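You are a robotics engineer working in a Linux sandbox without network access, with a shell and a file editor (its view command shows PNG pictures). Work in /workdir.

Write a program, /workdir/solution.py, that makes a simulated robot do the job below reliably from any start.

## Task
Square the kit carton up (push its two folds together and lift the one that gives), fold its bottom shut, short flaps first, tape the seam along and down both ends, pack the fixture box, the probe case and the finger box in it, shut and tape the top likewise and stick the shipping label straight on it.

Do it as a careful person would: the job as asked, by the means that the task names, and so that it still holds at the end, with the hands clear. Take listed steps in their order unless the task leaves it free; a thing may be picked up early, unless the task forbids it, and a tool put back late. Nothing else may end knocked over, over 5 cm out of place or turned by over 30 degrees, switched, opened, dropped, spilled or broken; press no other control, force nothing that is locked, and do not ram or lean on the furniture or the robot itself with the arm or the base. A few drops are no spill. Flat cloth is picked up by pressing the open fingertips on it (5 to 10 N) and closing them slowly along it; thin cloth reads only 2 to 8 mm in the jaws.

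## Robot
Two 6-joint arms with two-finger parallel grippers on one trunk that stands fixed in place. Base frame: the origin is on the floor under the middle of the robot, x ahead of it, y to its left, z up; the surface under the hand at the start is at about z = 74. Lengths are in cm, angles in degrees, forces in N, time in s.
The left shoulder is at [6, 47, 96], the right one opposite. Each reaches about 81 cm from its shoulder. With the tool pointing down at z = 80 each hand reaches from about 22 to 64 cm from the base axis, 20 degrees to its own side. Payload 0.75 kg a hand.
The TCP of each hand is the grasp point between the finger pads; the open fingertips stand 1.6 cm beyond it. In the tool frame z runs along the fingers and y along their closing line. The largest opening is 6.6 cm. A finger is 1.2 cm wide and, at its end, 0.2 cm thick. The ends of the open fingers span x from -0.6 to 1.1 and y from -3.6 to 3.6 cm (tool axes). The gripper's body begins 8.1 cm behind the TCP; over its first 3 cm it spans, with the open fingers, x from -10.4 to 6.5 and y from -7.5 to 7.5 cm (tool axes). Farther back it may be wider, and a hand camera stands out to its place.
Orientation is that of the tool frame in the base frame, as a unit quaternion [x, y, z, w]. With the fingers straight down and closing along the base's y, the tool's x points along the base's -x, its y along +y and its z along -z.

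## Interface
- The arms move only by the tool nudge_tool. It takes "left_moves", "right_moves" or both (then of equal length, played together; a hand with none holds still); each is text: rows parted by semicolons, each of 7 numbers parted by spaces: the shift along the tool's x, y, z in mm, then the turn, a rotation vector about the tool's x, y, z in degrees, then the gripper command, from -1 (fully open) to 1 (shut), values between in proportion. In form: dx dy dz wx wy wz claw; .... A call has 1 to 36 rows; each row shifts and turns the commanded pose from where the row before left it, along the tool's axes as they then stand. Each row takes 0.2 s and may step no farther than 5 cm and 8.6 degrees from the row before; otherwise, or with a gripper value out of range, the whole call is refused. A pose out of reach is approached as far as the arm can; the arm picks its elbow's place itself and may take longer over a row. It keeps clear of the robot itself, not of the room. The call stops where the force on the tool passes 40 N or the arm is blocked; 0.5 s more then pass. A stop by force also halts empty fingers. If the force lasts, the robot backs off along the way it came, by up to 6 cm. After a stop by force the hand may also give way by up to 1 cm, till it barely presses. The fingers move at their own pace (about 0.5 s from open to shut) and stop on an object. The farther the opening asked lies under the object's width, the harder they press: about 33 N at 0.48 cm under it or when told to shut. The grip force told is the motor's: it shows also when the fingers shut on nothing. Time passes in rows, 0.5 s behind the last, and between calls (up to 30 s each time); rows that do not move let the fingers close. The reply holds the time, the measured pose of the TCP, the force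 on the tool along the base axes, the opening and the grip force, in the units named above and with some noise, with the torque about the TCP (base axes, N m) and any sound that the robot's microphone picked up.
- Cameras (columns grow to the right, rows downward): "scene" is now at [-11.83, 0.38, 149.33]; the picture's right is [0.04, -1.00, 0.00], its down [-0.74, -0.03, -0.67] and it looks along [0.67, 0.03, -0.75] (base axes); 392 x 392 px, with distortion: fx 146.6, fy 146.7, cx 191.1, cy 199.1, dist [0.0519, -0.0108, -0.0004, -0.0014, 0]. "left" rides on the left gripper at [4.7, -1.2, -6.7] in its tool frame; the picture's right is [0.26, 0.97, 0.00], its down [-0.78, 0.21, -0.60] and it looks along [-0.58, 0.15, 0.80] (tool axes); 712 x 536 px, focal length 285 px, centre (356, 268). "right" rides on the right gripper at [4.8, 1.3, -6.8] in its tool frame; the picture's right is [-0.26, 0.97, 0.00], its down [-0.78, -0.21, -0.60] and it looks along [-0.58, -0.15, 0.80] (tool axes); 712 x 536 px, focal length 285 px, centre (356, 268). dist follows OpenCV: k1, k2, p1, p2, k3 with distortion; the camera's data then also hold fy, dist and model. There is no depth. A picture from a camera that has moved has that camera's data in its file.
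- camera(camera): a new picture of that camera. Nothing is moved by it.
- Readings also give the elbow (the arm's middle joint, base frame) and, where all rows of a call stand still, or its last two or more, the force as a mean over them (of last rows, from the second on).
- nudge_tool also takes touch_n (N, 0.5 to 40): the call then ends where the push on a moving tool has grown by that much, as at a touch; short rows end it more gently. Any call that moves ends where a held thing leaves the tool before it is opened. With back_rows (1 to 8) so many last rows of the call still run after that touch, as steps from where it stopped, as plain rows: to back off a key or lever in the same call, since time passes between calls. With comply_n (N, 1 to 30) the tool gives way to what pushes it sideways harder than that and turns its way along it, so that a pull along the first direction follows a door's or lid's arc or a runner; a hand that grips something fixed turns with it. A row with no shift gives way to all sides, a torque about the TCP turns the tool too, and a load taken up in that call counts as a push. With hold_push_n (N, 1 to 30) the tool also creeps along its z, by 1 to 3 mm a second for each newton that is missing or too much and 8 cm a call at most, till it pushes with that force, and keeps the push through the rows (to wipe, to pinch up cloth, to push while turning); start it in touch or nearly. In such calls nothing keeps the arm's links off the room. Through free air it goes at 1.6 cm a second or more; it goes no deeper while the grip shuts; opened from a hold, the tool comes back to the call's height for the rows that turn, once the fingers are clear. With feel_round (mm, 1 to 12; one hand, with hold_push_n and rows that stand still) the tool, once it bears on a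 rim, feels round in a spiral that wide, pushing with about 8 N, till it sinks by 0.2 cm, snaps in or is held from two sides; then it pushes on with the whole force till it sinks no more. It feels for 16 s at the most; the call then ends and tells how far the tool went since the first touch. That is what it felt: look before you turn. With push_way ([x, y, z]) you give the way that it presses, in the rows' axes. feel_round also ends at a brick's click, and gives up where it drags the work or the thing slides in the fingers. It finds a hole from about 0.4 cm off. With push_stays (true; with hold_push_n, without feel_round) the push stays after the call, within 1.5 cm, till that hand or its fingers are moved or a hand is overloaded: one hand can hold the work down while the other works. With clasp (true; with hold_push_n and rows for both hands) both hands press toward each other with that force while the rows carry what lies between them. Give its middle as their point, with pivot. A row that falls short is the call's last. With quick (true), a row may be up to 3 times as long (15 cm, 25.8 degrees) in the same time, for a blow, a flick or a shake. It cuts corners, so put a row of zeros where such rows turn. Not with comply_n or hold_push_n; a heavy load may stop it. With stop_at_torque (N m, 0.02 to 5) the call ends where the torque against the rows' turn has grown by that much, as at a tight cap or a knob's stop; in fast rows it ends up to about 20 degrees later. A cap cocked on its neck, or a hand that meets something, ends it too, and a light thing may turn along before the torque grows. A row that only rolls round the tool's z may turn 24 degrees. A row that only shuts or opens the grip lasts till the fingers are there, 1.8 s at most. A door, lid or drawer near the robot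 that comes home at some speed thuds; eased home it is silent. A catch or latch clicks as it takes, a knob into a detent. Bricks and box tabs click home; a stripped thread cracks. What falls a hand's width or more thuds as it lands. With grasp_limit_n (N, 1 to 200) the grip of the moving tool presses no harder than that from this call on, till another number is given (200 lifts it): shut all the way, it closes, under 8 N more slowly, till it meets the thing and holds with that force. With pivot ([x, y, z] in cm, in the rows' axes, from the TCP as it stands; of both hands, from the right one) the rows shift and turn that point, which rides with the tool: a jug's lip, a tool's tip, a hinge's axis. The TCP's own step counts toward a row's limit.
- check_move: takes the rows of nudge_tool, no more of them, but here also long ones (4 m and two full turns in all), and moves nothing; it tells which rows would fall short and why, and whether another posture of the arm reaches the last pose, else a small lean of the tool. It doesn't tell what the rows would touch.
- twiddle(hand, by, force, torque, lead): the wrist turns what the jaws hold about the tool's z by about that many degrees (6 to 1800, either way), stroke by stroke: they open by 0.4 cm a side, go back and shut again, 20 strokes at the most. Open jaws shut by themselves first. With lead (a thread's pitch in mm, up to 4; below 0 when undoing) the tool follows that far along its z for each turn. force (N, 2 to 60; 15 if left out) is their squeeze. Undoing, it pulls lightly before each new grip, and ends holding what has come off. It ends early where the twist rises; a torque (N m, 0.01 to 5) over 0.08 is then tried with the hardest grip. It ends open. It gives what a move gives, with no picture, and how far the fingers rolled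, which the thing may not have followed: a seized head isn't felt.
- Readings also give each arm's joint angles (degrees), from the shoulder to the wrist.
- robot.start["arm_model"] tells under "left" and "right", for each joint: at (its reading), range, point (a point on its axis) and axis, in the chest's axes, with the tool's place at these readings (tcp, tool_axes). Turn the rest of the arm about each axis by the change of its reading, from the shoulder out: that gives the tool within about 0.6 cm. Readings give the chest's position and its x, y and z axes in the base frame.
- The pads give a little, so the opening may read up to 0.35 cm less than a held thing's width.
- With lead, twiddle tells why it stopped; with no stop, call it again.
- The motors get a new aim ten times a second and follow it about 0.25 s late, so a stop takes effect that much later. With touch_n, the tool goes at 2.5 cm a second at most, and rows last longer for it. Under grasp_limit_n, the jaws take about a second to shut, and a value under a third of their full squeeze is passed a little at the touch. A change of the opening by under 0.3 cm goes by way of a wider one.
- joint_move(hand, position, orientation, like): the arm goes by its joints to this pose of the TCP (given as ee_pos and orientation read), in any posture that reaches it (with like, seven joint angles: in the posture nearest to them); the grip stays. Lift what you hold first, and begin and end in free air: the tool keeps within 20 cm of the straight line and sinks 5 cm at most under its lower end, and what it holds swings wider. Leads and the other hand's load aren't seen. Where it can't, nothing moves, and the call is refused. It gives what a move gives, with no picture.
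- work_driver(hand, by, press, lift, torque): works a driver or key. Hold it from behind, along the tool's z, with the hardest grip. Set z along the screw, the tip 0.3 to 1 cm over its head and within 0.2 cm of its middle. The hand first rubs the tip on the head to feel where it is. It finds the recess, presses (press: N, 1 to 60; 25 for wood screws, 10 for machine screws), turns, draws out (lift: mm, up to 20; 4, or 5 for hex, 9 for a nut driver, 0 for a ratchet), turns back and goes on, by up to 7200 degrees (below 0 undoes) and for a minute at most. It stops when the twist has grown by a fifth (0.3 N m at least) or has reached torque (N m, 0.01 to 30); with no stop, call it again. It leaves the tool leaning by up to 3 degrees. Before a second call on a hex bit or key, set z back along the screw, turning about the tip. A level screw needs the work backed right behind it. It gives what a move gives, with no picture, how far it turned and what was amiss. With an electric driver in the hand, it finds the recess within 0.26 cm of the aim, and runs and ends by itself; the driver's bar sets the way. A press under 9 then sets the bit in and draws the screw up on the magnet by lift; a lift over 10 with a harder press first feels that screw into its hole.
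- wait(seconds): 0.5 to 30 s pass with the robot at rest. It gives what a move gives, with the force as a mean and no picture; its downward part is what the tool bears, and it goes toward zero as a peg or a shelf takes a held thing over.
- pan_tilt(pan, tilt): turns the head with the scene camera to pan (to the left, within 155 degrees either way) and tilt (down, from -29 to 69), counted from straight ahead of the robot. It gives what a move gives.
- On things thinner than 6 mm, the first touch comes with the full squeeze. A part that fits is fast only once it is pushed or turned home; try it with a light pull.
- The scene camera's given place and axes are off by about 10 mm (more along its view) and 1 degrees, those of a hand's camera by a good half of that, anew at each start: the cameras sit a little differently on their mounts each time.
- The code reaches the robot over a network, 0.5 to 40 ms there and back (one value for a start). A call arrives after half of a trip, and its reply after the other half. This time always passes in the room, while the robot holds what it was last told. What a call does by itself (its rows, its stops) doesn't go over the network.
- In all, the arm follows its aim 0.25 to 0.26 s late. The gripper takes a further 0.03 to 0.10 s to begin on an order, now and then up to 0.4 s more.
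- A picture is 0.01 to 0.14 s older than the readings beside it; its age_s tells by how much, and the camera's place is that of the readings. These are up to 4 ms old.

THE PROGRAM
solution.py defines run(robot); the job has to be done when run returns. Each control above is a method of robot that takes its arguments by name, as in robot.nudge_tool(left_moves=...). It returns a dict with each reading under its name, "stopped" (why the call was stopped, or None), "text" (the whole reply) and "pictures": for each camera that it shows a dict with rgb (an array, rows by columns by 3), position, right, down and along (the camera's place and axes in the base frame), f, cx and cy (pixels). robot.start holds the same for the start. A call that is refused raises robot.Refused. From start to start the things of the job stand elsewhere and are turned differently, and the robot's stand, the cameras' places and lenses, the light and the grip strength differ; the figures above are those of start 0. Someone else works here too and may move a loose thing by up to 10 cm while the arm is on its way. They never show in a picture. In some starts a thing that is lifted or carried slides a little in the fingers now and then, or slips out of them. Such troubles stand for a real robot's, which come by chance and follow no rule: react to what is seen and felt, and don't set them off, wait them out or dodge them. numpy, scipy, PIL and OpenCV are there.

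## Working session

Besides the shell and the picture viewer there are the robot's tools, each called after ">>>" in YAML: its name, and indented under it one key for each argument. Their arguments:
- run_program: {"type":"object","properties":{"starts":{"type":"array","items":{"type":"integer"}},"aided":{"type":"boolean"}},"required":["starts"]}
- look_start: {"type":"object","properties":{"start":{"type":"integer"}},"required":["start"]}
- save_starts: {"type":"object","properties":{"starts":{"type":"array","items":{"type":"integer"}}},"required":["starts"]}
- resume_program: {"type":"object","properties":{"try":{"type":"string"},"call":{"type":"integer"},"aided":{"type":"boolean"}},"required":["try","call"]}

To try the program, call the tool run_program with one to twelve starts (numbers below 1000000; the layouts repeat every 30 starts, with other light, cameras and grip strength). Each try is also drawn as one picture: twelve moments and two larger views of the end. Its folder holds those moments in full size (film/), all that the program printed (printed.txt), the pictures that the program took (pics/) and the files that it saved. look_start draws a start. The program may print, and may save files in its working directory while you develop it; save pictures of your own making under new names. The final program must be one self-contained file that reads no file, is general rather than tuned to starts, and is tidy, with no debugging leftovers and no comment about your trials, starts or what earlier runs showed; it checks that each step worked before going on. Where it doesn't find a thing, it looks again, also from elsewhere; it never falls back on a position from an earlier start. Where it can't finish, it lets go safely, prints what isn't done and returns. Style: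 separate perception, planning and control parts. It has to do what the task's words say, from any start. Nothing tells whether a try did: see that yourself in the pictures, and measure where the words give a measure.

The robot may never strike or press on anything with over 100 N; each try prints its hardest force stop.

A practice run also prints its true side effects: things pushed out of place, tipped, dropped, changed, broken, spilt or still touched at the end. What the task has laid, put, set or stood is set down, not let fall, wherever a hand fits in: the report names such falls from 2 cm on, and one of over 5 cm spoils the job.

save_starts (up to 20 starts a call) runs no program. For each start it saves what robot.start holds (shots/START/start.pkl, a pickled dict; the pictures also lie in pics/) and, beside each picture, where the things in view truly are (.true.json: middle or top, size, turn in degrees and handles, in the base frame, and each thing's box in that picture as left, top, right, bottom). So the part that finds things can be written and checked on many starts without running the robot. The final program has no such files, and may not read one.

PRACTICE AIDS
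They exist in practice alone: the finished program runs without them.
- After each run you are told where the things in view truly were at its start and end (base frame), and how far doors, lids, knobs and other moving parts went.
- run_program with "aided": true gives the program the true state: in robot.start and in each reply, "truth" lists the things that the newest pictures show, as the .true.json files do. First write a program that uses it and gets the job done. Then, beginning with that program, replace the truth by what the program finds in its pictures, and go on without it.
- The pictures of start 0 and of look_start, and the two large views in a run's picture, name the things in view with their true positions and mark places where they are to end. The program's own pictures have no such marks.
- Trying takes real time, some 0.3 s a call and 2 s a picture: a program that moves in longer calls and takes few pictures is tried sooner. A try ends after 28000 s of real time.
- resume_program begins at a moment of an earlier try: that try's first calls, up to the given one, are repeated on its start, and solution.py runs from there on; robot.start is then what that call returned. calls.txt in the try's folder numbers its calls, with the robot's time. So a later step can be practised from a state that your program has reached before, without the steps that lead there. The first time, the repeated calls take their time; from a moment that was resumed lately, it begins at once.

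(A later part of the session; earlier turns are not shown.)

```bash
cd /workdir && cat src/p8_job.py src/dev.py
```

```text
# ======================================================================================
# Planning: the job
# ======================================================================================

HOME = np.array([35.0, -18, 117, 0, 71, 0])  # clear of the work and of the head's view
SURVEY = {  # postures well above the table that tell the joints' offsets apart
    "left": [[52, 52, 40, 34, 90, 110], [64, 0, 116, -46, 30, 48], [74, 34, 58, -28, 106, -38], [44, 32, 76, -20, 82, -94],
             [38, 52, 46, 42, 70, -84], [14, -30, 154, 62, 46, -138], [-10, 2, 110, 52, 76, -116]],
    "right": [[20, -24, 144, 72, 24, -42], [-6, 32, 90, 46, 88, -118], [-18, -14, 152, 54, 66, -154], [64, 26, 90, -22, 88, -34],
              [60, -12, 124, -48, 26, 30], [60, 48, 48, -40, 84, 62], [42, 42, 46, 30, 108, 74]]}
TRIES_PER_STEP = 5
SAFE_HEIGHT = 30.0  # over the table, and over the carton however it stands


class Job:
    """The steps of the job. Each looks first, checks its result, and can be begun again after a failure."""

    def __init__(self, robot):
        self.m = Motion(robot)
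        self.sight = Sight(self.m)
        self.carton = None
        self.put_back = None  # while a hand holds a box or the gun: the way to put it back
        self.lifted = set()  # names of the things that have been picked up

    def steps(self):
        def shut(end, place):
            return [(f"fold the {end}'s short flaps", self.shut_short_flaps), (f"shut and tape the {end}", self.seal),
                    ("set the carton straight", lambda: self.set_at(place))]
        return [("find the carton", self.survey), ("square the carton up", self.square),
                ("stand it bottom up", lambda: self.turn_to(BOTTOM_UP)), *shut("bottom", on_table(43, -6)),
                ("turn it over", lambda: self.turn_to(UPRIGHT)), ("spread its flaps", self.open_top),
                *[(f"pack the {berth.box.name}", lambda berth=berth: self.pack(berth)) for berth in BERTHS],
                *shut("top", LABELLING_PLACE), ("stick the label on", self.stick_label), ("rub the label down", self.smooth_label),
                ("withdraw the hands", self.go_home)]

    # Looking

    def go_home(self, hands=HANDS):
        for name in hands:
            self.m.set_opening(self.m.arms[name], OPEN_WIDTH)
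        self.m.travel(SAFE_HEIGHT, **{name: self.m.arms[name].forward(HOME) for name in hands})

    def locate_carton(self, hands=HANDS, others=()):
        """Looks at the carton from the sides; it should be as last known, or else like one of the others. Gives the views."""
        m = self.m
        for dip in (72, 62, 80):
            middle, paths = shifted(self.carton.place, self.carton.middle * Z)[:3, 3], {}
            for arm in (m.arms[name] for name in hands):
                m.set_opening(arm, OPEN_WIDTH)
                paths[arm.name] = self.sight.viewpoint(arm, middle, pointing(heading_of(middle - arm.shoulder) - 10 * arm.side, dip), 40)
            m.travel(SAFE_HEIGHT, **paths)
            views = [self.sight.view(name) for name in hands]
            carton, share = fit_carton(views, [self.carton, *others])
            if share > 0.7:
                self.carton = carton
                return views
            self.go_home(hands)
            carton, share = fit_carton([self.sight.view("scene")], [self.carton, *others], 14)
            self.carton = carton if share > 0.7 else self.carton
        raise Failure("the carton doesn't look as it should")

    def confirm_carton(self):
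        """Makes sure, with the hands about to touch it, that the carton hasn't been moved."""
        seen, share = fit_carton([self.sight.view("scene")], [self.carton], 14)
        if share > 0.7 and distance(seen.place, self.carton.place)[0] > 2:
            self.carton = seen
            raise Failure("the carton has been moved")

    def confirm(self, arm, thing, pose):
        """Makes sure, with the hand about to take it, that a thing hasn't been moved."""
        seen, score = search(self.sight.view(arm.name), thing, pose, [2.5, 2.5, 0, 0, 0, 10])
        if score < SEEN / 2 or not agree(thing, seen, pose, 1):
            raise Failure(f"the {thing.name} has been moved")

    def look_inside(self, arm, box, level):
        """The pose of a box that lies in the carton, at that level or any other, or None."""
        middle = apply(self.carton.place, [0, 0, level])
        self.m.set_opening(arm, OPEN_WIDTH)
        for turn in (0, 25):
            axes = pointing(heading_of(middle - arm.shoulder) + turn * arm.side, 100)
            self.m.travel(RIM + 6, **{arm.name: self.sight.viewpoint(arm, middle, axes, 38 - level)})
            pose, score = find_inside(self.sight.view(arm.name), box, self.carton, level)
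            if score > SEEN:
                return pose
        return None

    def surroundings(self, things):
        """The blocks that the robot's deck and those of the things that the head sees take up."""
        view = self.sight.view("scene")
        found = [(thing, *find_thing(view, thing, [45, 0, thing.height], (24, 52), self.carton.spares)) for thing in things]
        return [DECK] + [(pose @ frame(middle), halves) for thing, pose, score in found if score > SEEN
                         for middle, halves in thing.blocks]

    def lookouts(self, arm):
        """Views of a hand's side of the table: from the head, and then from the hand as it sweeps over it."""
        self.go_home([arm.name])
        yield self.sight.view("scene")
        for x, y in ((42, 30), (54, 24), (54, 42), (34, 42), (34, 18), (54, 8)):
            target = np.array([x, arm.side * y, TABLE])
            self.m.travel(SAFE_HEIGHT, **{arm.name: self.sight.viewpoint(arm, target, pointing(heading_of(target - arm.shoulder), 80), 40)})
            yield self.sight.view(arm.name)

    def approach(self, arm, thing, axes_for, away):
        """Finds a thing outside the carton and looks at it from near by until two looks agree. Gives its pose."""
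        for view in self.lookouts(arm):
            pose, score = find_thing(view, thing, [43, 26 * arm.side, thing.height], (21, 30), self.carton.spares)
            for _ in range(3 if score > SEEN else 0):
                self.m.travel(RIM + 6, **{arm.name: self.sight.viewpoint(arm, pose[:3, 3], axes_for(pose), away)})
                seen, score = find_thing(self.sight.view(arm.name), thing, pose[:3, 3], (11, 11), self.carton.spares)
                if score > SEEN / 2 and agree(thing, seen, pose, 1.5):
                    return seen
                if score < SEEN:
                    break
                pose = seen
        raise Failure(f"the {thing.name} isn't to be found")

    # Steps

    def survey(self):
        """Finds the flat carton, and calibrates arms and cameras on it."""
        m = self.m
        for arm in m.arms.values():
            m.jump(arm, arm.angles)
        m.move(m.left.swing_to(HOME), m.right.swing_to(HOME))
        for pan, tilt in ((0, 56), (15, 48), (-15, 48), (0, 48)):
            views = [self.sight.view("scene")]
            flat = find_flat_carton(views[0])
            if flat:
                break
            m.call("pan_tilt", pan=pan, tilt=tilt)
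        else:
            raise Failure("no flat carton is to be seen")
        for arm in m.arms.values():
            for posture in SURVEY[arm.name]:
                m.go(arm, arm.swing_to(np.array(posture, float)), rest=2)
                views.append(self.sight.view(arm.name))
            m.go(arm, arm.swing_to(HOME))
        carton, shares = calibrate(views + [self.sight.view("scene")], flat)
        for arm in m.arms.values():
            m.jump(arm, arm.angles)
        if len(shares) < 12 or min(shares[0], shares[-1], np.percentile(shares, 15)) < 0.6:
            raise Failure("the views of the flat carton don't agree")
        self.carton = carton

    def square(self):
        if self.carton.shear < 76:
            square_up(self.m, self.carton, self.confirm_carton)
            self.carton = lock_square(self.m)
            self.locate_carton(others=self.carton.variants())
        if self.carton.shear < 76:
            raise Failure("the carton hasn't stayed square")

    def turn_to(self, turns):
        while self.carton.turns < turns:
            before = self.carton
            self.carton = carry(self.m, before, TURNING_PLACES[before.turns + 1], 1, self.confirm_carton)
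            self.locate_carton(others=[before])
            if self.carton.turns == before.turns:
                raise Failure("the carton hasn't turned")

    def set_at(self, place):
        self.carton = carry(self.m, self.carton, place, 0, self.confirm_carton)
        self.locate_carton()

    def open_top(self):
        self.carton = spread_flaps(self.m, self.carton, self.confirm_carton)
        self.locate_carton()
        if max(self.carton.upper[:2]) > -7:
            raise Failure("the long flaps haven't stayed apart")

    def shut_short_flaps(self):
        self.carton = fold_short_flaps(self.m, self.carton, self.confirm_carton)
        self.locate_carton()

    def take_gun(self):
        """Picks the gun up. Gives the hand's pose on it, as the other hand sees it."""
        m = self.m
        found = self.approach(m.right, GUN, lambda pose: pose[:3, :3] @ pointing(0, 90), 32)
        gun = grasp_gun(m, found, self.carton, lambda: self.confirm(m.right, GUN_HANDLE, found))
        self.put_back = m.right, lambda: return_gun(m, gun, self.carton)
        raise_gun(m, gun, self.carton)
        held, score = search(self.sight.view("left"), HELD_GUN, m.right.pose @ inv(GUN_GRIP) @ frame(GUN_HOLD), [1.2, 0, 1, 0, 30, 0])
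        if score < SEEN:
            raise Failure("the tape gun isn't seen in the hand")
        return frame(GUN_HOLD) @ inv(held) @ m.right.pose

    def seal(self):
        """Folds the upper long flaps and tapes the seam."""
        m = self.m
        self.carton = fold_long_flaps(m, self.carton, self.confirm_carton)
        self.locate_carton(["right"])
        lay_tape(m, self.carton, self.take_gun())
        self.empty_hand()
        end = apply(self.carton.place, [0, -HALF_LENGTH, self.carton.lid - 2])
        m.travel(SAFE_HEIGHT, right=self.sight.viewpoint(m.right, end, pointing(115, 58), 24))
        views = [self.sight.view("right")] + self.locate_carton(others=[self.carton.folded(53, 92)])
        if min(tape_shows(views, self.carton)) < 0.7:
            raise Failure("the tape doesn't cover the seam and both ends")

    def pack(self, berth):
        """Sets a box in its berth, be it from the table or from where it has come to lie in the carton."""
        def grasp_at(pose):
            return box_grasp(arm, berth, pose, self.carton, obstacles)
        m, arm, box, rank = self.m, self.m.arms[berth.hand], berth.box, BERTHS.index(berth)
        self.go_home()
        obstacles = self.surroundings([LABEL, GUN] + [later.box for later in BERTHS[rank + 1:]])
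        obstacles += [(self.carton.place @ filled.rest, filled.box.size / 2) for filled in BERTHS[:rank]]
        pose = self.look_inside(arm, box, berth.level) if box.name in self.lifted else None
        if pose is None:
            pose = self.approach(arm, box, lambda pose: grasp_at(pose)[:3, :3], 24)
        grasp = grasp_at(pose)
        pick_box(m, berth, grasp, self.carton, lambda: self.confirm(arm, box, pose))
        self.lifted.add(box.name)
        self.put_back = arm, lambda: set_box_down(m, berth, grasp)
        set_box_down(m, berth, self.carton.place @ berth.entry @ berth.grip)
        self.put_back = None
        self.locate_carton()
        self.go_home([name for name in HANDS if name != arm.name])
        packed = self.look_inside(arm, box, berth.level)
        if packed is None or not berth.has(inv(self.carton.place) @ packed):
            raise Failure(f"the {box.name} doesn't lie in its place")

    def stick_label(self):
        m = self.m
        label = self.approach(m.left, LABEL, lambda pose: pose[:3, :3] @ pointing(0, 90), 24)
        peel_label(m, label)
        lay_label(m, self.carton)

    def smooth_label(self):
        views = self.locate_carton()
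        middle = apply(self.carton.place, [0, 0, self.carton.lid])
        label, score = max((find_thing(view, LABEL, middle, (9, 9)) for view in views), key=lambda found: found[1])
        if score < SEEN:
            raise Failure("the label isn't on the carton")
        rub_label(self.m, self.carton, label)

    # Failures

    def empty_hand(self):
        """Puts back the box or the gun that a hand holds, unless it has slipped out."""
        (arm, put_back), self.put_back = self.put_back, None
        if arm.width > 1:
            put_back()
        arm.unload()

    def let_go(self):
        """Frees the hands from whatever they touch or hold."""
        for _ in range(3):
            try:
                self.m.back_off(SAFE_HEIGHT + 12 * (self.m.right.load[0] > 0))
                if self.put_back:
                    self.empty_hand()
                return
            except Failure as failure:
                print(f"Withdrawing the hands: {failure}.")

    def attempt(self, name, step):
        """Does a step; after a failure it looks at the carton anew and begins again. Tells whether it succeeded."""
        for count in range(TRIES_PER_STEP):
            try:
                if count and self.carton:
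                    self.locate_carton(others=self.carton.variants())
                step()
                return True
            except Failure as failure:
                print(f"Trying to {name}: {failure}.")
                self.let_go()
        return False


def run(robot):
    job = Job(robot)
    steps = job.steps()
    for done, (name, step) in enumerate(steps):
        if not job.attempt(name, step):
            print("Not done: " + "; ".join(name for name, _ in steps[done:]) + ".")
            return
    print("The carton is packed, taped and labelled.")

import pickle,base64,sys,time,zlib,traceback
np.set_printoptions(precision=2, suppress=True, linewidth=200)
LOG=open('log.txt','w')
def log(*a): print(*a,file=LOG,flush=True)
VERBOSE=set();SPLIT=set();SHOOT=();STOP=None;TRIES=9
class Spy:
    def __init__(s,robot): s.robot=robot;s.start=robot.start;s.n=0;s.truth=robot.start.get('truth',[]);s.Refused=robot.Refused;s.pics=[];s.job=None;s.t=0
    def __getattr__(s,name):
        def f(**a):
            r=getattr(s.robot,name)(**a);s.n+=1;s.truth=r.get('truth',s.truth);s.t=r.get('t',s.t);s.gf=r.get('right_grasp_force',0) or getattr(s,'gf',0);m=s.job.m
            if name=='camera':
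                p=dict(r['pictures'][a['camera']]);p['rgb']=cv2.imencode('.jpg',p['rgb'],[1,97,cv2.IMWRITE_JPEG_SAMPLING_FACTOR,cv2.IMWRITE_JPEG_SAMPLING_FACTOR_444])[1]
                c=s.job.sight.cameras[a['camera']]
                s.pics.append(dict(n=s.n,cam=a['camera'],pic=p,truth=s.truth,pose={h:x.pose for h,x in m.arms.items()},motors={h:x.motors for h,x in m.arms.items()},carton=s.job.carton and s.job.carton.__dict__,cal=(c.grey,c.mount,c.arm and c.arm.offset,c.arm and c.arm.lean),by=[f.name for f in traceback.extract_stack()][-5:-3]))
            for l in r['text'].split('\n'):
                k=l.split(':')[0]
                if l and not (k.startswith(('left_','right_','chest','head','truth','taken','stops so')) or k=='t' or 'joints allow' in k): log('   #%d !'%s.n,l[:170])
            return r
        return f
    def T(s,name):
        for t in s.truth:
            if t['name']==name: return t
    def angles(s):
        o=[]
        for t in sorted(s.truth,key=lambda t:t['name']):
            if 'now' in t and t['name'][:3]=='kit' and (abs(t['now'])>.5) and t['name'][11:] not in ('back wall','right wall'): o.append('%s=%.0f'%(''.join(w[0] for w in t['name'].split()[2:] if w!='flap'),t['now']))
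        f,b=s.T('kit carton'),s.T('kit carton back wall')
        if f and b: o.append('%s'%((np.array(f['centre'])+b['centre'])/2).round(1))
        return ' '.join(o)
def show(m,tag='',hands=HANDS):
    o='#%d %s'%(m.robot.n,tag)
    for h in hands:
        a=m.arms[h];P=a.pose
        o+=' %s p%s e%s %.0fd F%s w%.1f'%(h[0],P[:3,3].round(1),a.off_goal(a.contact).round(1),distance(P,a.goal)[1],a.force.round().astype(int),a.width)
    log('    ',' '.join(o.split()),'|',m.robot.angles())
ARM_MODEL={'left': {'at': [35.4, 6.08, 0.0, 98.85, 0.0, 76.32, 35.24], 'range': [[-175.0, 175.0], [-104.0, 70.0], [0.0, 0.0], [2.0, 178.0], [-175.0, 175.0], [-105.0, 126.0], [-175.0, 175.0]], 'point': [[6.0, 47.0, -4.8], [6.0, 47.0, 0.0], [6.0, 47.0, 0.0], [13.42, 41.73, 29.2], [29.17, 30.53, 24.05], [37.05, 24.94, 21.47], [36.86, 25.07, 11.0]], 'axis': [[0.0, 0.0, -1.0], [0.5793, 0.8151, 0.0], [0.0, 0.0, 0.0], [0.5793, 0.8151, 0.0], [-0.7876, 0.5597, 0.2577], [0.5793, 0.8151, -0.0001], [0.0178, -0.0126, 0.9998]], 'slides': [False, False, False, False, False, False, False], 'tcp': [36.7, 25.19, 1.5], 'tool_axes': [[-0.9999, 0.0019, 0.0171], [0.0021, 0.9999, 0.0125], [-0.017, 0.0126, -0.9998]]}, 'right': {'at': [53.34, 23.82, 0.0, 73.41, 0.01, 84.13, 53.1], 'range': [[-175.0, 175.0], [-104.0, 70.0], [0.0, 0.0], [2.0, 178.0], [-175.0, 175.0], [-105.0, 126.0], [-175.0, 175.0]], 'point': [[6.0, -47.0, -4.81], [6.0, -47.0, 0.0], [6.0, -47.0, 0.0], [16.49, -32.91, 25.04], [28.33, -16.99, 22.52], [34.25, -9.03, 21.26], [34.1, -9.23, 10.79]], 'axis': [[0.0, 0.0, 1.0], [-0.8022, 0.597, 0.0], [0.0, 0.0, 0.0], [-0.8022, 0.597, 0.0], [0.5923, 0.7959, -0.1259], [-0.8022, 0.597, 0.0002], [-0.0144, -0.019, -0.9997]], 'slides': [False, False, False, False, False, False, False], 'tcp': [33.97, -9.41, 1.29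], 'tool_axes': [[-0.9999, -0.0034, 0.0137], [-0.0036, 0.9998, -0.019], [-0.0136, -0.019, -0.9997]]}}
def hand_points(width=6.6):
    P=[]
    for s in (-1,1):
        for z,x0,x1,t in ((1.6,-.6,.6,.2),(-1,-1.5,1.4,.9),(-3.5,-2.4,2.1,1.6),(-6,-3.3,2.8,2.3),(-8,-3,3,2.3)):
            P+=[[x,s*(width/2+y),z] for x in (x0,x1) for y in (0,t)]
    box=lambda xs,ys,zs:[[x,y,z] for x in xs for y in ys for z in zs]
    P+=box((-3,3),(-7.5,-3.7,0,3.7,7.5),(-11,-8))+box((-10.4,-6),(-2.2,2.2),(-13.5,-9))+box((4,6.5),(-1.5,1.5),(-9.5,-7))+box((-3,3),(-3,3),(-14,-17,-20,-23))
    return np.array(P,float)
def arm_points(a,q,width=6.6):
    T,p,_=a.chain(q);L=np.array([p[i]+(p[j]-p[i])*s for i,j in ((1,2),(2,4)) for s in np.linspace(0,1,11)])
    Hp=hand_points(width)
    if a.load[0]>3: Hp=np.r_[Hp,apply(inv(GUN_GRIP),[[x,y,z] for x,y in ((15,-6),(15,-3),(11,-6),(7,-5.5),(3,-4.6),(8.7,1),(3.3,6.2),(-2,1)) for z in (-2.9,2.9)]+[[x,y,z] for x in (-15.3,-12,-9,-6) for y in (-2.7,-.6) for z in (-1.5,1.5)])]
    return np.r_[apply(T,Hp),L],np.r_[np.zeros(len(Hp)),np.full(len(L),3.5)]
def audit(m,trace):
    """trace: list of (qL,wL,qR,wR) per row"""
    o=[];tr=trace
    for k,a in enumerate((m.left,m.right)):
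        Q=np.array([t[2*k] for t in tr])
        if abs(Q-Q[0]).max()<1e-6: continue
        mg=[a.margin(q) for q in Q];i=int(np.argmin(mg));st=abs(np.diff(Q,axis=0)).max()
        if mg[i]<4 or st>25: o.append('%s margin %.0f at %s step %.0f'%(a.name,mg[i],Q[i].round(),st))
        z=min((arm_points(a,t[2*k],t[2*k+1])[0][20*2:20*2+52,2]).min() for t in tr)
        if z<75: o.append('%s body z %.1f'%(a.name,z))
    dm=99
    for t in tr:
        (P,r),(Q,s)=arm_points(m.left,t[0],t[1]),arm_points(m.right,t[2],t[3]);dm=min(dm,(np.linalg.norm(P[:,None]-Q,axis=2)-r[:,None]-s).min())
    if dm<2.5: o.append('arms %.1f apart'%dm)
    if o: log('   AUDIT #%d'%(m.robot.n+1),'; '.join(o))
_row=Arm.row
def _rowspy(a,goal,push):
    if not hasattr(a,'tr') or not a.tr: a.tr=[a.goal_angles]
    r=_row(a,goal,push);a.tr.append(a.goal_angles);return r
Arm.row=_rowspy
_call=Motion.call
def _callspy(m,control,**k):
    if control=='nudge_tool':
        T=[getattr(a,'tr',None) or [a.goal_angles] for a in (m.left,m.right)];w=[(1-a.claw)*3.3 for a in (m.left,m.right)]
        audit(m,[(T[0][min(i,len(T[0])-1)],w[0],T[1][min(i,len(T[1])-1)],w[1]) for i in range(max(map(len,T)))])
        m.left.tr=m.right.tr=None
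    return _call(m,control,**k)
Motion.call=_callspy

def wrapfn(name,after):
    f=globals()[name]
    def g(*a,**k):
        r=f(*a,**k);after(r,*a);return r
    globals()[name]=g
def cs(c): return ' '.join(('(%.1f %.1f) %.1f t%d sh%.0f %s %s'%(*c.place[:2,3],heading_of(c.place[:3,0]),c.turns,c.shear,np.round(c.bottom).astype(int),np.round(c.top).astype(int))).split())
SPY=[]
wrapfn('fit_carton',lambda r,V,G,*_:log('  #%d fit'%SPY[0].n,len(V),'%.2f'%r[1],*((cs(r[0]),'|',SPY[0].angles()) if V[0].camera.arm else ('scene',(inv(G[0].place)@r[0].place)[:2,3]))))
wrapfn('calibrate',lambda r,V,f:log('  cal',cs(r[0]),np.array(r[1]),'|',SPY[0].angles(),*[c.arm.offset for c in dict.fromkeys(v.camera for v in V) if c.arm]))
def _s(r,v,th,*a):
    if 'surroundings' in [f.name for f in traceback.extract_stack()] and r[1]>SEEN: return
    if th is HELD_GUN: log('  held',(inv(a[0])@r[0])[:3,3],turn_of((inv(a[0])@r[0])[:3,:3]))
    t=SPY[0].T(th.name.replace('tape gun','red tape gun'))
    log('  #%d see'%SPY[0].n,th.name,'hand' if v.camera.arm else 'scene','%.2f'%r[1],r[0][:3,3].round(1),'%.0f t%.0f'%(heading_of(r[0][:3,0]),np.degrees(np.arccos(min(1,r[0][2,2])))),'|',t and (t['centre'],t['yaw'],t['tilt']))
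wrapfn('search',_s)
wrapfn('find_inside',lambda r,v,b,c,l:log('  inside',b.name,'%.2f'%r[1],(inv(c.place)@r[0])[:3,3].round(1),'%.0f'%heading_of((inv(c.place)@r[0])[:3,0]),'| true',trueinside(b,c)))
def trueinside(b,c):
    S=SPY[0];t,f,k=S.T(b.name),S.T('kit carton'),S.T('kit carton back wall')
    if t and f and k: return apply(inv(on_table(*((np.array(f['centre'])+k['centre'])/2)[:2],f['yaw']+90)),t['centre']).round(1),t['yaw']-f['yaw']-90,t['tilt']
wrapfn('tape_shows',lambda r,*a:log('  tape',np.array(r)))
_move=Motion.move
def _movespy(m,left=None,right=None,**k):
    try: _move(m,left,right,**k)
    finally:
        st=[f.name for f in traceback.extract_stack()][:-1];st=[n for n in st if n not in('go','play','grip','_movespy','_playspy')]
        if 'gun' in VERBOSE and right is not None and m.right.load[0]: log('     #%d'%m.robot.n,gunline(m))
        elif st[-1] in VERBOSE: show(m,st[-1],[h for h,p in zip(HANDS,(left,right)) if p is not None])
Motion.move=_movespy
_play=Motion.play
def _playspy(m,*stages,**k):
    if traceback.extract_stack()[-2].name not in SPLIT: return _play(m,*stages,**k)
    for s in stages:
        _play(m,s,**k)
        for c in SHOOT: m.picture(c)
Motion.play=_playspy
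def state(job,k,spy):
    return pickle.dumps(dict(n=spy.n,k=k,arms={h:{a:b for a,b in x.__dict__.items() if a!='tr'} for h,x in job.m.arms.items()},cams={h:{a:b for a,b in c.__dict__.items() if a!='arm'} for h,c in job.sight.cameras.items()},job={a:(b.__dict__ if a=='carton' and b else b) for a,b in job.__dict__.items() if a not in('m','sight','put_back')}))
_init=Job.__init__;_steps=Job.steps;_run=run
class Done(BaseException): pass
def _jobinit(job,spy):
    spy.job=job;job.first=0
    if not STATE: return _init(job,spy)
    st=pickle.loads(base64.b64decode(STATE));spy.n=st['n'];real=spy.start;spy.start=dict(real,arm_model=ARM_MODEL,pictures={});_init(job,spy)
    for h,a in job.m.arms.items(): a.__dict__.update(st['arms'][h]);a.read(real)
    for h,d in st['cams'].items(): c=job.sight.cameras[h]=Camera.__new__(Camera);c.__dict__.update(d,arm=job.m.arms.get(h))
    job.__dict__.update(st['job']);job.carton=Carton(**st['job']['carton']);job.first=st['k']
def _stepsspy(job):
    spy=job.m.robot
    def w(k,name,f):
        def g():
            if STOP is not None and k>=STOP: open('ck_%d.pkl'%k,'wb').write(state(job,k,spy));log('END before',k,'call',spy.n);raise Done
            if k not in seen: open('ck_%d.pkl'%k,'wb').write(state(job,k,spy))
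            seen.add(k);job.k=k;log('STEP',k,name,'call',spy.n,'t=%.0f'%spy.t)
            try: f()
            except Failure as e:
                log('FAIL',e);show(job.m);fails.append(1)
                if len(fails)>=TRIES: raise Done
                raise
        return g
    seen=set();fails=[]
    return [(n,w(k,n,f)) for k,(n,f) in enumerate(_steps(job))][job.first:]
Job.__init__=_jobinit;Job.steps=_stepsspy
def run(robot):
    spy=Spy(robot);SPY[:]=[spy]
    try: _run(spy)
    except Done: pass
    finally: log('calls',spy.n,'t',spy.t,'cpu %.0f'%time.process_time());pickle.dump(spy.pics,open('pics.pkl','wb'))
def est_force(a):
    """force at the contact point, from the servo's deflection"""
    q=a.angles;aimq=a.inverse(a.lean@a.sent,a.goal_angles-a.offset);tau=np.radians(aimq-a.motors-a.lead(q,np.zeros(3)))*STIFFNESS
    T,p,ax=a.chain(q);J=np.cross(ax,apply(T,a.contact)-p)/100;W=1/np.radians(FRICTION)/STIFFNESS
    return np.linalg.lstsq(J*W[:,None],tau*W,rcond=None)[0]
def gunline(m):
    S=m.robot;t,f,b=S.T('red tape gun'),S.T('kit carton'),S.T('kit carton back wall');a=m.right;c=S.job.carton
    o='F%s w%.2f'%((c.place[:3,:3].T@est_force(a)).round(1),a.width)
    if GRIP:
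        G=inv(c.place)@a.pose@inv(GRIP[0]);o+=' nom%s t%.0f'%((apply(G,ROLLER)-c.lid*Z).round(1),heading_of(-G[1:3,0]))
    if t and f and b:
        mid=(np.array(f['centre'])+b['centre'])/2;P=inv(on_table(*mid[:2],heading_of(c.place[:3,0])));C=apply(P,t['centre']);v=apply(P,t['handles'][0])-C
        tl=heading_of(v[1:])+np.degrees(np.arctan2(1.65,9.25));o+=' true%s t%.0f sw%.0f'%((C+gun_axes(tl)@ROLLER-c.lid*Z-2*v[0]*X*.76).round(1),tl,np.degrees(np.arcsin(v[0]/9.4)))
    return o
GRIP=[];_lay=lay_tape
def lay_tape(m,c,g):
    GRIP[:]=[g];job=m.robot.job;open('ck_t.pkl','wb').write(state(job,job.k,m.robot));log('  CK t call',m.robot.n,'grip %.1f'%m.robot.gf)
    if 'gun' in VERBOSE: m.picture('scene')
    _lay(m,c,g)
```

```bash
cd /workdir && cat src/p0_head.py src/p1_geometry.py src/p2_things.py
```

```text
"""Erects, packs, tapes and labels the kit carton.

Parts: geometry, the things' measures, control, perception, planning.
"""
from dataclasses import dataclass, replace

import cv2
import numpy as np
from scipy.optimize import least_squares
from scipy.spatial.transform import Rotation

# ======================================================================================
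# Geometry: poses are 4 x 4 matrices, lengths in cm, angles in degrees, forces in N
# ======================================================================================

X, Y, Z = np.eye(3)
HANDS = ("left", "right")


class Failure(Exception):
    """A step of the job could not be done."""


def unit(v):
    v = np.asarray(v, float)
    return v / np.linalg.norm(v)


def cos(angle):
    return np.cos(np.radians(angle))


def sin(angle):
    return np.sin(np.radians(angle))


def wrap(angle, period=360.0):
    return (angle + period / 2) % period - period / 2


def heading_of(v):
    return np.degrees(np.arctan2(v[1], v[0]))


def rot(axis, angle):
    return cv2.Rodrigues(unit(axis) * np.radians(angle))[0]


def turn_of(R):
    """Rotation vector of a rotation matrix, in degrees."""
    return Rotation.from_matrix(R).as_rotvec(degrees=True)


def frame(p=(0, 0, 0), R=np.eye(3)):
    T = np.eye(4)
    T[:3, :3], T[:3, 3] = R, p
    return T


def twist(v):
    """Pose from a shift and a rotation vector."""
    return frame(v[:3], cv2.Rodrigues(np.radians(np.asarray(v[3:6], float)))[0])


def inv(T):
    return frame(-T[:3, :3].T @ T[:3, 3], T[:3, :3].T)


def apply(T, points):
    return np.asarray(points, float) @ T[:3, :3].T + T[:3, 3]


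def shifted(T, by):
    return frame(by) @ T


def about(point, axis, angle):
    """The motion that turns things about a line."""
    R, point = rot(axis, angle), np.asarray(point, float)
    return frame(point - R @ point, R)


def between(A, B, s):
    turn = twist(np.r_[0, 0, 0, s * turn_of(A[:3, :3].T @ B[:3, :3])])
    return frame(A[:3, 3] + s * (B[:3, 3] - A[:3, 3]), A[:3, :3] @ turn[:3, :3])


def distance(A, B):
    """Shift and turn that part two poses."""
    return np.linalg.norm(A[:3, 3] - B[:3, 3]), np.linalg.norm(turn_of(A[:3, :3].T @ B[:3, :3]))


def pointing(heading, dip, roll=0.0):
    """Tool axes: the fingers head that way and dip below the level; at roll 0 they close level."""
    return rot(Z, heading) @ rot(Y, dip - 90) @ np.diag([-1.0, 1.0, -1.0]) @ rot(Z, roll)


FINGERTIP = np.array([0.0, 0.0, 1.6])


def tip_at(point, R, part=FINGERTIP):
    """The tool pose with axes R that puts a part of the hand at the point."""
    return frame(np.asarray(point, float) - R @ np.asarray(part, float), R)


# ======================================================================================
# The things: their measures and shapes
# ======================================================================================

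TABLE = 74.0
DECK = (frame([0, 0, 78]), (19, 70, 6))  # the block that the arms stand on: its pose and half sizes
HALF_LENGTH, HALF_WIDTH, CARD, FLAP = 12.0, 8.5, 0.35, 8.5  # the carton's inside, its card and its flaps
LONG_HINGE, SHORT_HINGE = 5.07, 4.7  # from the walls' middle
FLOOR = 0.8  # of the upright carton, over the table
FLAT, SQUARE = 2.0, 88.0  # angles between the carton's walls
LYING, BOTTOM_UP, UPRIGHT = 0, 1, 3  # quarter turns from lying with the bottom toward the robot

# The tape gun's frame has x toward its nose and z along the roll's axle.
ROLL, ROLL_RADIUS, HALF_TAPE = np.array([3.6, 0.9, 0]), 5.43, 2.4
ROLLER, ROLLER_RADIUS, BLADE = np.array([14.15, -5.1, 0]), 1.2, np.array([12.8, -2.7, 0])
HANDLE, HANDLE_SIZE = np.array([-8.95, -1.65, 0]), np.array([12.7, 2, 3])
GUN_HOLD = np.array([-4.6, -1.65, 0])  # on the handle, next to the roll
GUN_WEIGHT, GUN_MASS_CENTRE = 3.3, np.array([2.0, 0, 0])

# The two faces that meet at each edge of a block
SIDE_A, SIDE_B = np.array([(np.eye(3)[a] * s, np.eye(3)[(a + 1) % 3] * t)
                           for a in range(3) for s in (-1, 1) for t in (-1, 1)]).transpose(1, 0, 2)


def on_table(x, y, heading=0.0):
    return frame([x, y, TABLE], rot(Z, heading))


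@dataclass(frozen=True)
class Carton:
    """Where the carton stands and how it is folded."""

    place: np.ndarray  # a frame on the table under its middle, with y along the seam
    turns: int = LYING
    shear: float = FLAT
    bottom: tuple = (0, 0, 0, 0)  # the flaps' angles, counted inward: front, back, left, right
    top: tuple = (0, 0, 0, 0)

    @property
    def middle(self):
        """The height of the walls' middle over the table."""
        return {BOTTOM_UP: LONG_HINGE + FLAP, UPRIGHT: LONG_HINGE + CARD / 2}.get(self.turns, CARD + HALF_WIDTH * sin(self.shear))

    @property
    def lid(self):
        """The height of the upper flaps when they are shut."""
        return self.middle + LONG_HINGE + CARD / 2

    @property
    def upper(self):
        """The angles of the upper flaps: near, far, left, right."""
        return self.bottom if self.turns == BOTTOM_UP else (self.top[1], self.top[0], *self.top[2:])

    def folded(self, long, short):
        """The carton with its upper flaps at these angles."""
        return replace(self, **{"bottom" if self.turns == BOTTOM_UP else "top": (long, long, short, short)})

    def variants(self):
        """What else a step that was broken off may have left of it."""
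        if self.turns == LYING:
            return [Carton(self.place @ frame(HALF_WIDTH * (cos(self.shear) - cos(shear)) * Y), LYING, shear)
                    for shear in (FLAT, 30, 80)]
        return [self.folded(*angles) for angles in ((0, 0), (-5, 92), (53, 92), (90, 92))] * (self.turns in (BOTTOM_UP, UPRIGHT))

    def changed(self, by):
        """The carton shifted along its x and y, turned, sheared and with its flaps bent by twelve numbers."""
        return Carton(self.place @ frame([by[0], by[1], 0], rot(Z, by[2])), self.turns, self.shear + by[3],
                      tuple(self.bottom + by[4:8]), tuple(self.top + by[8:12]))

    def blocks(self):
        """Its walls and flaps, each as a pose and half sizes."""
        across = HALF_WIDTH * np.array([sin(self.shear), cos(self.shear), 0])
        body = self.place @ frame(self.middle * Z, rot(Y, 90 * (self.turns + 1)))
        walls = [(across, Y), (-across, -Y), (HALF_LENGTH * Y, -unit(across)), (-HALF_LENGTH * Y, unit(across))]
        blocks = []
        for k, (middle, along) in enumerate(walls):
            half, hinge = (HALF_LENGTH, LONG_HINGE) if k < 2 else (HALF_WIDTH, SHORT_HINGE)
            out = np.array([along[1], -along[0], 0])
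            wall = body @ frame(middle + CARD / 2 * out, np.array([out, along, Z]).T)
            blocks.append((wall, (CARD / 2, half, hinge)))
            for end, angles in ((-1, self.bottom), (1, self.top)):
                flap = wall @ frame(end * hinge * Z, rot(Y, -end * angles[k])) @ frame(end * FLAP / 2 * Z)
                blocks.append((flap, (CARD / 2, half - CARD, FLAP / 2)))
        return blocks

    def holds(self, points):
        """Whether points lie over the standing carton's footprint."""
        return (abs(apply(inv(self.place), points)[..., :2]) < (HALF_WIDTH, HALF_LENGTH)).all(-1)

    def spares(self, points):
        return ~self.holds(points)


def block_edges(size, middle):
    """Each edge as its two ends, short of the corners, and the normals of the two faces that meet there."""
    ends = [middle + (SIDE_A + SIDE_B + end * np.cross(SIDE_A, SIDE_B)) * size / 2 for end in (-0.85, 0.85)]
    return np.stack([*ends, SIDE_A, SIDE_B], 1)


def ring(middle, radius, first=0):
    return np.add(middle, [[radius * cos(angle), radius * sin(angle), 0] for angle in range(first, first + 360, 30)])


def rim_edges(middle, radius):
    """The edges of a drum that is as wide as the tape."""
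    return np.concatenate([np.stack([ring(middle + HALF_TAPE * face, radius, -10), ring(middle + HALF_TAPE * face, radius, 10),
                                     ring(0, 1), np.tile(face, (12, 1))], 1) for face in (Z, -Z)])


@dataclass(frozen=True, eq=False)
class Thing:
    """A loose thing as the cameras know it."""

    name: str
    size: np.ndarray
    height: float  # of its frame, when it is at rest
    edges: np.ndarray
    spots: dict  # for each of its colours, points that have it
    blocks: list  # the room that it takes up: middles and half sizes
    period: float = 180.0  # the turn after which it looks the same


def plain_box(name, size, colour, above=0.0):
    size = np.array(size, float)
    spots = size * [[x, y, 0.5] for x in (-0.38, -0.13, 0.13, 0.38) for y in (-0.35, 0, 0.35)]
    return Thing(name, size, TABLE + above + size[2] / 2, block_edges(size, 0), {colour: spots}, [(0 * size, size / 2)])


def drum_edges(origin=0):
    return np.concatenate([rim_edges(ROLL - origin, ROLL_RADIUS), rim_edges(ROLLER - origin, ROLLER_RADIUS)])


PROBE_CASE = plain_box("probe case", (10.5, 4.2, 2.8), "orange")
FINGER_BOX = plain_box("finger box", (8, 5, 3.4), "white")
FIXTURE_BOX = plain_box("fixture box", (9.5, 5.5, 4.5), "blue")
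LABEL = replace(plain_box("shipping label", (11.4, 7.6, 0), "white", 7.5), blocks=[((2.6, 0, -3.75), (5.9, 6, 3.75))])
GUN = Thing("tape gun", HANDLE_SIZE, TABLE + 2.9, np.concatenate([block_edges(HANDLE_SIZE, HANDLE), drum_edges()]),
            {"red": np.linspace(HANDLE - 4 * X, HANDLE + 6 * X, 11), "amber": ring(ROLL + 1.7 * Z, 4.7)},
            [(HANDLE, HANDLE_SIZE / 2), (ROLL, (5, 5, 2.9))], 360)
GUN_HANDLE = replace(GUN, edges=block_edges(HANDLE_SIZE, HANDLE), spots={"red": GUN.spots["red"]})
HELD_GUN = replace(GUN, edges=drum_edges(GUN_HOLD), spots={  # its drums from the tape's side; its frame lies in the jaws
    "amber": [[x, y, z] for x, y in ((1, -3.9), (3.6, -4.5), (6.2, -3.9), (13.3, -6), (14.1, -6.3))
              for z in (-1.8, 0, 1.8)] - GUN_HOLD})
```

```bash
cd /workdir && cat src/p3_control.py
```

```text
# ======================================================================================
# Control: the arms' model and the motion commands
# ======================================================================================

JOINTS = [0, 1, 3, 4, 5, 6]
STIFFNESS = np.array([86, 200, 160, 49, 49, 45])  # N m per radian
FRICTION = np.array([0.35, 0.6, 0.6, 0.23, 0.22, 0.4])  # degrees that a moving joint trails
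SAG = np.array([0, 0.16, 0.15, 0.8, 0.5, 0])  # degrees per N m of the arm's own weight
OPEN_WIDTH = 6.6
REACH = 58.5  # from shoulder to wrist, with the elbow still bent
HAND_BODY = np.array([[x, y, z] for xs, ys, zs in (  # points on the open hand: its rail, two cameras and fingers
    ((-3, 0, 3), (-7.5, -3.7, 0, 3.7, 7.5), (-8, -11)), ((-10.4, -6), (-2.2, 2.2), (-9, -13.5)),
    ((6.5,), (-1.5, 1.5), (-7, -9.5)), ((-3.3, 2.8), (-5.6, 5.6), (-6,)), ((-1.7, 1.5), (-4.4, 4.4), (-2,)),
    ((0,), (-3.6, 3.6), (1.6,))) for x in xs for y in ys for z in zs])


class Arm:
    """Kinematics, calibration and servo state of one arm. Its poses are true poses."""

    def __init__(self, name, start):
        model = start["arm_model"][name]
        chest = frame(start["chest position"], np.array(start["chest axes"]).T)
        self.name = name
        self.side = 1 if name == "left" else -1
        self.rest = np.array(model["at"])[JOINTS]
        self.limits = np.array(model["range"])[JOINTS]
        self.points = apply(chest, np.array(model["point"])[JOINTS])
        self.axes = np.array([chest[:3, :3] @ unit(model["axis"][j]) for j in JOINTS])
        self.tool = chest @ frame(model["tcp"], Rotation.from_matrix(np.array(model["tool_axes"]).T).as_matrix())
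        upright, joints, _ = self.chain(np.zeros(6))
        self.shoulder, self.upper_arm = joints[1], joints[2] - joints[1]
        self.forearm, self.hand_length = joints[4, 2] - joints[2, 2], upright[2, 3] - joints[4, 2]
        self.offset = np.zeros(6)  # true joint angles less their readings
        self.lean = np.eye(4)  # how the whole arm stands off its given place
        self.read(start)
        self.sent = self.reading  # the robot's commanded pose
        self.goal = self.pose
        self.goal_angles = self.angles
        self.push = np.zeros(3)  # force that the hand is to exert
        self.slack = np.zeros(6)  # way that each joint last moved
        self.trim = np.zeros(6)
        self.claw = -1.0
        self.unload()

    def read(self, reply):
        def get(key):
            return np.array(reply[f"{self.name}_{key}"])
        self.reading = frame(get("ee_pos"), Rotation.from_quat(get("orientation")).as_matrix())
        self.motors = get("joint angles")[JOINTS]
        self.force, self.width = get("force"), float(get("gripper_width"))

    @property
    def angles(self):
        return self.motors + self.offset

    @property
    def pose(self):
        return self.correction(self.motors) @ self.reading

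    def off_goal(self, part=FINGERTIP):
        """How far a part of the hand stands off its goal."""
        return apply(self.pose, part) - apply(self.goal, part)

    def correction(self, motors):
        """The motion from a pose as read to the true pose."""
        return self.forward(motors + self.offset) @ inv(self.chain(motors)[0])

    def chain(self, q):
        """Tool pose, and a point and the direction of each joint's axis, by the robot's own model."""
        T, points, axes = np.eye(4), np.empty((6, 3)), np.empty((6, 3))
        for j in range(6):
            points[j], axes[j] = apply(T, self.points[j]), T[:3, :3] @ self.axes[j]
            T = T @ about(self.points[j], self.axes[j], q[j] - self.rest[j])
        return T @ self.tool, points, axes

    def forward(self, q):
        return self.lean @ self.chain(q)[0]

    def postures(self, goal):
        """The two sets of joint angles, with the wrist bent either way, that bring the tool nearest to a pose."""
        goal = inv(self.lean) @ goal
        wrist = goal[:3, 3] - self.hand_length * goal[:3, 2] - self.shoulder
        swing, span = heading_of(wrist), np.linalg.norm(wrist)
        upper, fore = np.linalg.norm(self.upper_arm), self.forearm
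        elbow = np.degrees(np.arccos(np.clip((span ** 2 - upper ** 2 - fore ** 2) / (2 * upper * fore), -1, 1)))
        pitch = np.degrees(np.arccos(wrist[2] / span)) - heading_of([upper + fore * cos(elbow), fore * sin(elbow)])
        crook = heading_of(self.upper_arm[[2, 0]])
        R = (rot(Z, swing) @ rot(Y, pitch + elbow)).T @ goal[:3, :3]
        roll, bend = heading_of(R[:, 2]), np.degrees(np.arccos(np.clip(R[2, 2], -1, 1)))
        spin = heading_of((rot(Y, -bend) @ rot(Z, -roll) @ R)[:, 0])
        way = -self.side
        return [wrap(np.array([way * swing, pitch - crook, elbow + crook, way * roll + flip, bend * sign, way * spin + flip]))
                for flip, sign in ((0, 1), (180, -1))]

    def inverse(self, goal, q):
        """The joint angles for a pose that lie nearest to q."""
        return min((q + wrap(other - q) for other in self.postures(goal)), key=lambda other: abs(other - q).sum())

    def margin(self, q):
        """Degrees to the nearest joint limit, stretched elbow or straight wrist."""
        motors = q - self.offset
        return min(*(motors - self.limits[:, 0]), *(self.limits[:, 1] - motors), q[2] - 15, abs(q[4]))

    def lead(self, q, push):
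        """How far the motors' aim must lie off q to bear weight and friction and exert the push."""
        T, points, axes = self.chain(q)

        def torques(point, force, last=5):
            return (np.cross(point - points, force) * axes).sum(1) / 100 * (np.arange(6) <= last)
        weight = (torques((points[1] + points[2]) / 2, 7.8 * Z, 1) + torques((points[2] + points[4]) / 2, 6.9 * Z, 2)
                  + torques(apply(T, [-0.5, 0, -12]), 7.8 * Z))
        outer = torques(apply(T, self.contact), push) + torques(apply(T, self.load[1:]), self.load[0] * Z)
        return SAG * weight + np.degrees(outer / STIFFNESS) + FRICTION * self.slack + self.trim

    def aim(self, q, push):
        """The motors' aim for true angles q, kept within their range."""
        return np.clip(q - self.offset + self.lead(q, push), self.limits[:, 0] + 0.3, self.limits[:, 1] - 0.3)

    def row(self, goal, push):
        """Advances the goal and gives the row that commands it."""
        q = self.inverse(goal, self.goal_angles)
        self.slack = np.clip(self.slack + (q - self.goal_angles) / 0.15, -1, 1)
        self.goal, self.goal_angles, self.push = goal, q, push
        aim = self.chain(self.aim(q, push))[0]
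        shift, turn = distance(self.sent, aim)
        step = inv(self.sent) @ between(self.sent, aim, min(1, 4.9 / (shift + 1e-9), 8.5 / (turn + 1e-9)))
        numbers = np.r_[10 * step[:3, 3], turn_of(step[:3, :3])].round(3)
        self.sent = self.sent @ twist(np.r_[numbers[:3] / 10, numbers[3:]])
        return " ".join(f"{v:.3f}" for v in [*numbers, self.claw])

    def posture_for(self, path):
        """The joint angles at the start of a path from which it is followed most safely."""
        def merit(q):
            least = self.margin(q)
            start = q
            for A, B in zip(path, path[1:]):
                count = int(max(np.divide(distance(A, B), (3, 6)))) + 1
                for k in range(count):
                    q = self.inverse(between(A, B, (k + 1) / count), q)
                    least = min(least, self.margin(q))
            return min(least, 15) - 4 * (start[4] * self.goal_angles[4] < 0) - abs(start - self.goal_angles).max() / 50
        return max(self.postures(path[0]), key=merit)

    def raised(self, pose, height):
        """The pose lifted to at least that height, and drawn in if it would be out of reach there."""
        pose = shifted(pose, max(0, height - pose[2, 3]) * Z)
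        wrist = pose[:3, 3] - self.hand_length * pose[:3, 2] - self.shoulder
        excess = np.linalg.norm(wrist[:2]) - np.sqrt(max(REACH ** 2 - wrist[2] ** 2, 0))
        return shifted(pose, -max(0, excess) * unit(wrist * [1, 1, 0]))

    def crossing(self, path, height):
        """A pose over the present one, and joint angles over a path's start, between which the hand keeps its height."""
        for level in height + np.arange(0, 24, 3):
            up = self.raised(self.goal, level)
            start, end = self.inverse(up, self.goal_angles), self.posture_for([self.raised(path[0], level)] + path)
            if min(apply(self.forward(q), HAND_BODY)[:, 2].min() for q in np.linspace(start, end, 11)) > height - 4.5:
                break
        return up, end

    def swing_to(self, end):
        """A path that runs straight in the joints' angles."""
        start = self.goal_angles
        count = int(abs(end - start).max() / 2) + 1
        path = [self.forward(start + (end - start) * k / count) for k in range(count + 1)]
        kept = path[:1]
        for pose, after in zip(path[1:], path[2:]):
            if max(np.divide(distance(kept[-1], after), (3, 6))) > 1:
                kept.append(pose)
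        return kept[1:] + path[-1:]

    def unload(self):
        self.contact = FINGERTIP  # where the push acts, in the tool frame
        self.load = np.zeros(4)  # weight of what is held, and where it acts in the tool frame

    def restart(self):
        """Takes up the place where a stopped call left the hand."""
        self.sent, self.goal, self.goal_angles = self.reading, self.pose, self.angles
        self.push, self.slack, self.trim = np.zeros(3), np.zeros(6), np.zeros(6)


class Motion:
    """Moves the hands along paths of poses and keeps the readings up to date."""

    def __init__(self, robot):
        self.robot = robot
        self.arms = {name: Arm(name, robot.start) for name in HANDS}
        self.left, self.right = self.arms["left"], self.arms["right"]
        self.heard = []  # sounds since the list was last emptied

    def call(self, control, **arguments):
        try:
            reply = getattr(self.robot, control)(**arguments)
        except self.robot.Refused as refusal:
            raise Failure(f"the robot refused a move ({refusal})") from refusal
        for arm in self.arms.values():
            arm.read(reply)
        self.heard += [sound for line in reply["text"].splitlines() if line.startswith("heard:")
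                       for sound in line[6:].replace(",", " ").split()]
        return reply

    def jump(self, arm, q):
        """Moves an arm by its joints, which also makes the robot's commanded pose known. Needs free air."""
        arm.slack, arm.trim = np.zeros(6), np.zeros(6)
        motors = arm.aim(q, np.zeros(3))
        aim = arm.chain(motors)[0]
        self.call("joint_move", hand=arm.name, position=aim[:3, 3].tolist(), like=np.insert(motors, 2, 0).tolist(),
                  orientation=Rotation.from_matrix(aim[:3, :3]).as_quat().tolist())
        arm.sent, arm.goal, arm.goal_angles, arm.push = aim, arm.forward(q), q, np.zeros(3)

    def swing(self, **ends):
        """Moves arms straight in their joints' angles. Rows can't take a wrist through its straight position."""
        for name, end in ends.items():
            arm, start = self.arms[name], self.arms[name].goal_angles
            arm.trim = np.zeros(6)
            if start[4] * end[4] < 0:
                before, after = np.clip((abs(start[4]) + np.array([-15, 15])) / abs(end[4] - start[4]), 0, 1)
                self.go(arm, arm.swing_to(start + before * (end - start)))
                self.jump(arm, start + after * (end - start))
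        self.move(**{name: self.arms[name].swing_to(end) for name, end in ends.items()})

    def travel(self, height, **paths):
        """Brings hands, up and over at that height above the table, to the starts of the paths that they follow next."""
        firsts, ups, ends = {}, {}, {}
        for name, path in paths.items():
            path = [w[0] if isinstance(w, tuple) else w for w in (path if isinstance(path, list) else [path])]
            firsts[name], (ups[name], ends[name]) = path[0], self.arms[name].crossing(path, TABLE + height)
        self.move(**ups)
        self.swing(**ends)
        self.move(**firsts, step=2)
        self.settle(*(self.arms[name] for name in paths))

    def move(self, left=None, right=None, step=3.0, turn=6.0, rest=0, **options):
        """Plays the hands' paths together; fails if the robot stops on the way.

        A path is a waypoint or a list of them; a waypoint is a pose, or a pose and the force to exert there.
        """
        paths = {}
        for arm, path in ((self.left, left), (self.right, right)):
            if path is not None:
                path = path if isinstance(path, list) else [path]
                paths[arm] = [(arm.goal, arm.push)] + [w if isinstance(w, tuple) else (w, np.zeros(3)) for w in path]
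        ticks = []
        for i in range(1, max(map(len, paths.values()))):
            legs = {arm: (path[min(i, len(path)) - 1], path[min(i, len(path) - 1)]) for arm, path in paths.items()}
            count = max(max(*np.divide(distance(A, B), (step, turn)), np.linalg.norm(np.subtract(f, g)) / 5)
                        for (A, f), (B, g) in legs.values())
            for s in np.linspace(0, 1, max(1, int(np.ceil(count - 1e-6))) + 1)[1:]:
                ticks.append({arm: (between(A, B, s), (1 - s) * np.asarray(f) + s * np.asarray(g))
                              for arm, ((A, f), (B, g)) in legs.items()})
        ticks += ticks[-1:] * rest
        for first in range(0, len(ticks), 36):
            rows = {f"{arm.name}_moves": "; ".join(arm.row(*tick[arm]) for tick in ticks[first:first + 36])
                    for arm in paths}
            reply = self.call("nudge_tool", **rows, **options)
            if reply["stopped"]:
                for arm in paths:
                    arm.restart()
                raise Failure(f"a move was stopped ({reply['stopped']})")

    def go(self, arm, path, **options):
        self.move(**{arm.name: path}, **options)

    def play(self, *stages, **options):
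        """Moves both hands through stages, each a pair of waypoints."""
        self.move(*map(list, zip(*stages)), **options)

    def set_opening(self, arm, width):
        """The opening that the fingers take with the hand's next move."""
        arm.claw = float(np.clip(1 - 2 * width / OPEN_WIDTH, -1, 1))

    def grip(self, arm, width, **options):
        self.set_opening(arm, width)
        self.go(arm, (arm.goal, arm.push), rest=3, **options)

    def settle(self, *arms, within=0.2):
        """Trims out what the servo model misses, so that free hands stand at their goals."""
        for _ in range(4):
            off = [arm for arm in arms if max(np.divide(distance(arm.pose, arm.goal), (1, 5))) > within]
            if not off:
                return
            for arm in off:
                error = arm.goal_angles - arm.inverse(arm.pose, arm.goal_angles)
                way = np.sign(error) * (abs(error) > 0.1)
                arm.trim += np.where(way * arm.slack < 0, 0.5, 1.0) * np.clip(error, -3, 3) * abs(way)
                arm.slack = np.where(way != 0, way, arm.slack)
            self.move(**{arm.name: arm.goal for arm in off}, rest=1)

    def back_off(self, height):
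        """Draws both hands back and up from whatever they touch, and makes their commanded poses known again."""
        self.move(**{name: shifted(arm.goal, 4 * Z - 1.5 * arm.goal[:3, 2]) for name, arm in self.arms.items()},
                  step=1, grasp_limit_n=200)
        self.move(**{name: arm.raised(arm.goal, TABLE + height) for name, arm in self.arms.items()}, step=2)
        for arm in self.arms.values():
            self.jump(arm, arm.angles)

    def picture(self, camera):
        return self.robot.camera(camera=camera)["pictures"][camera]
```

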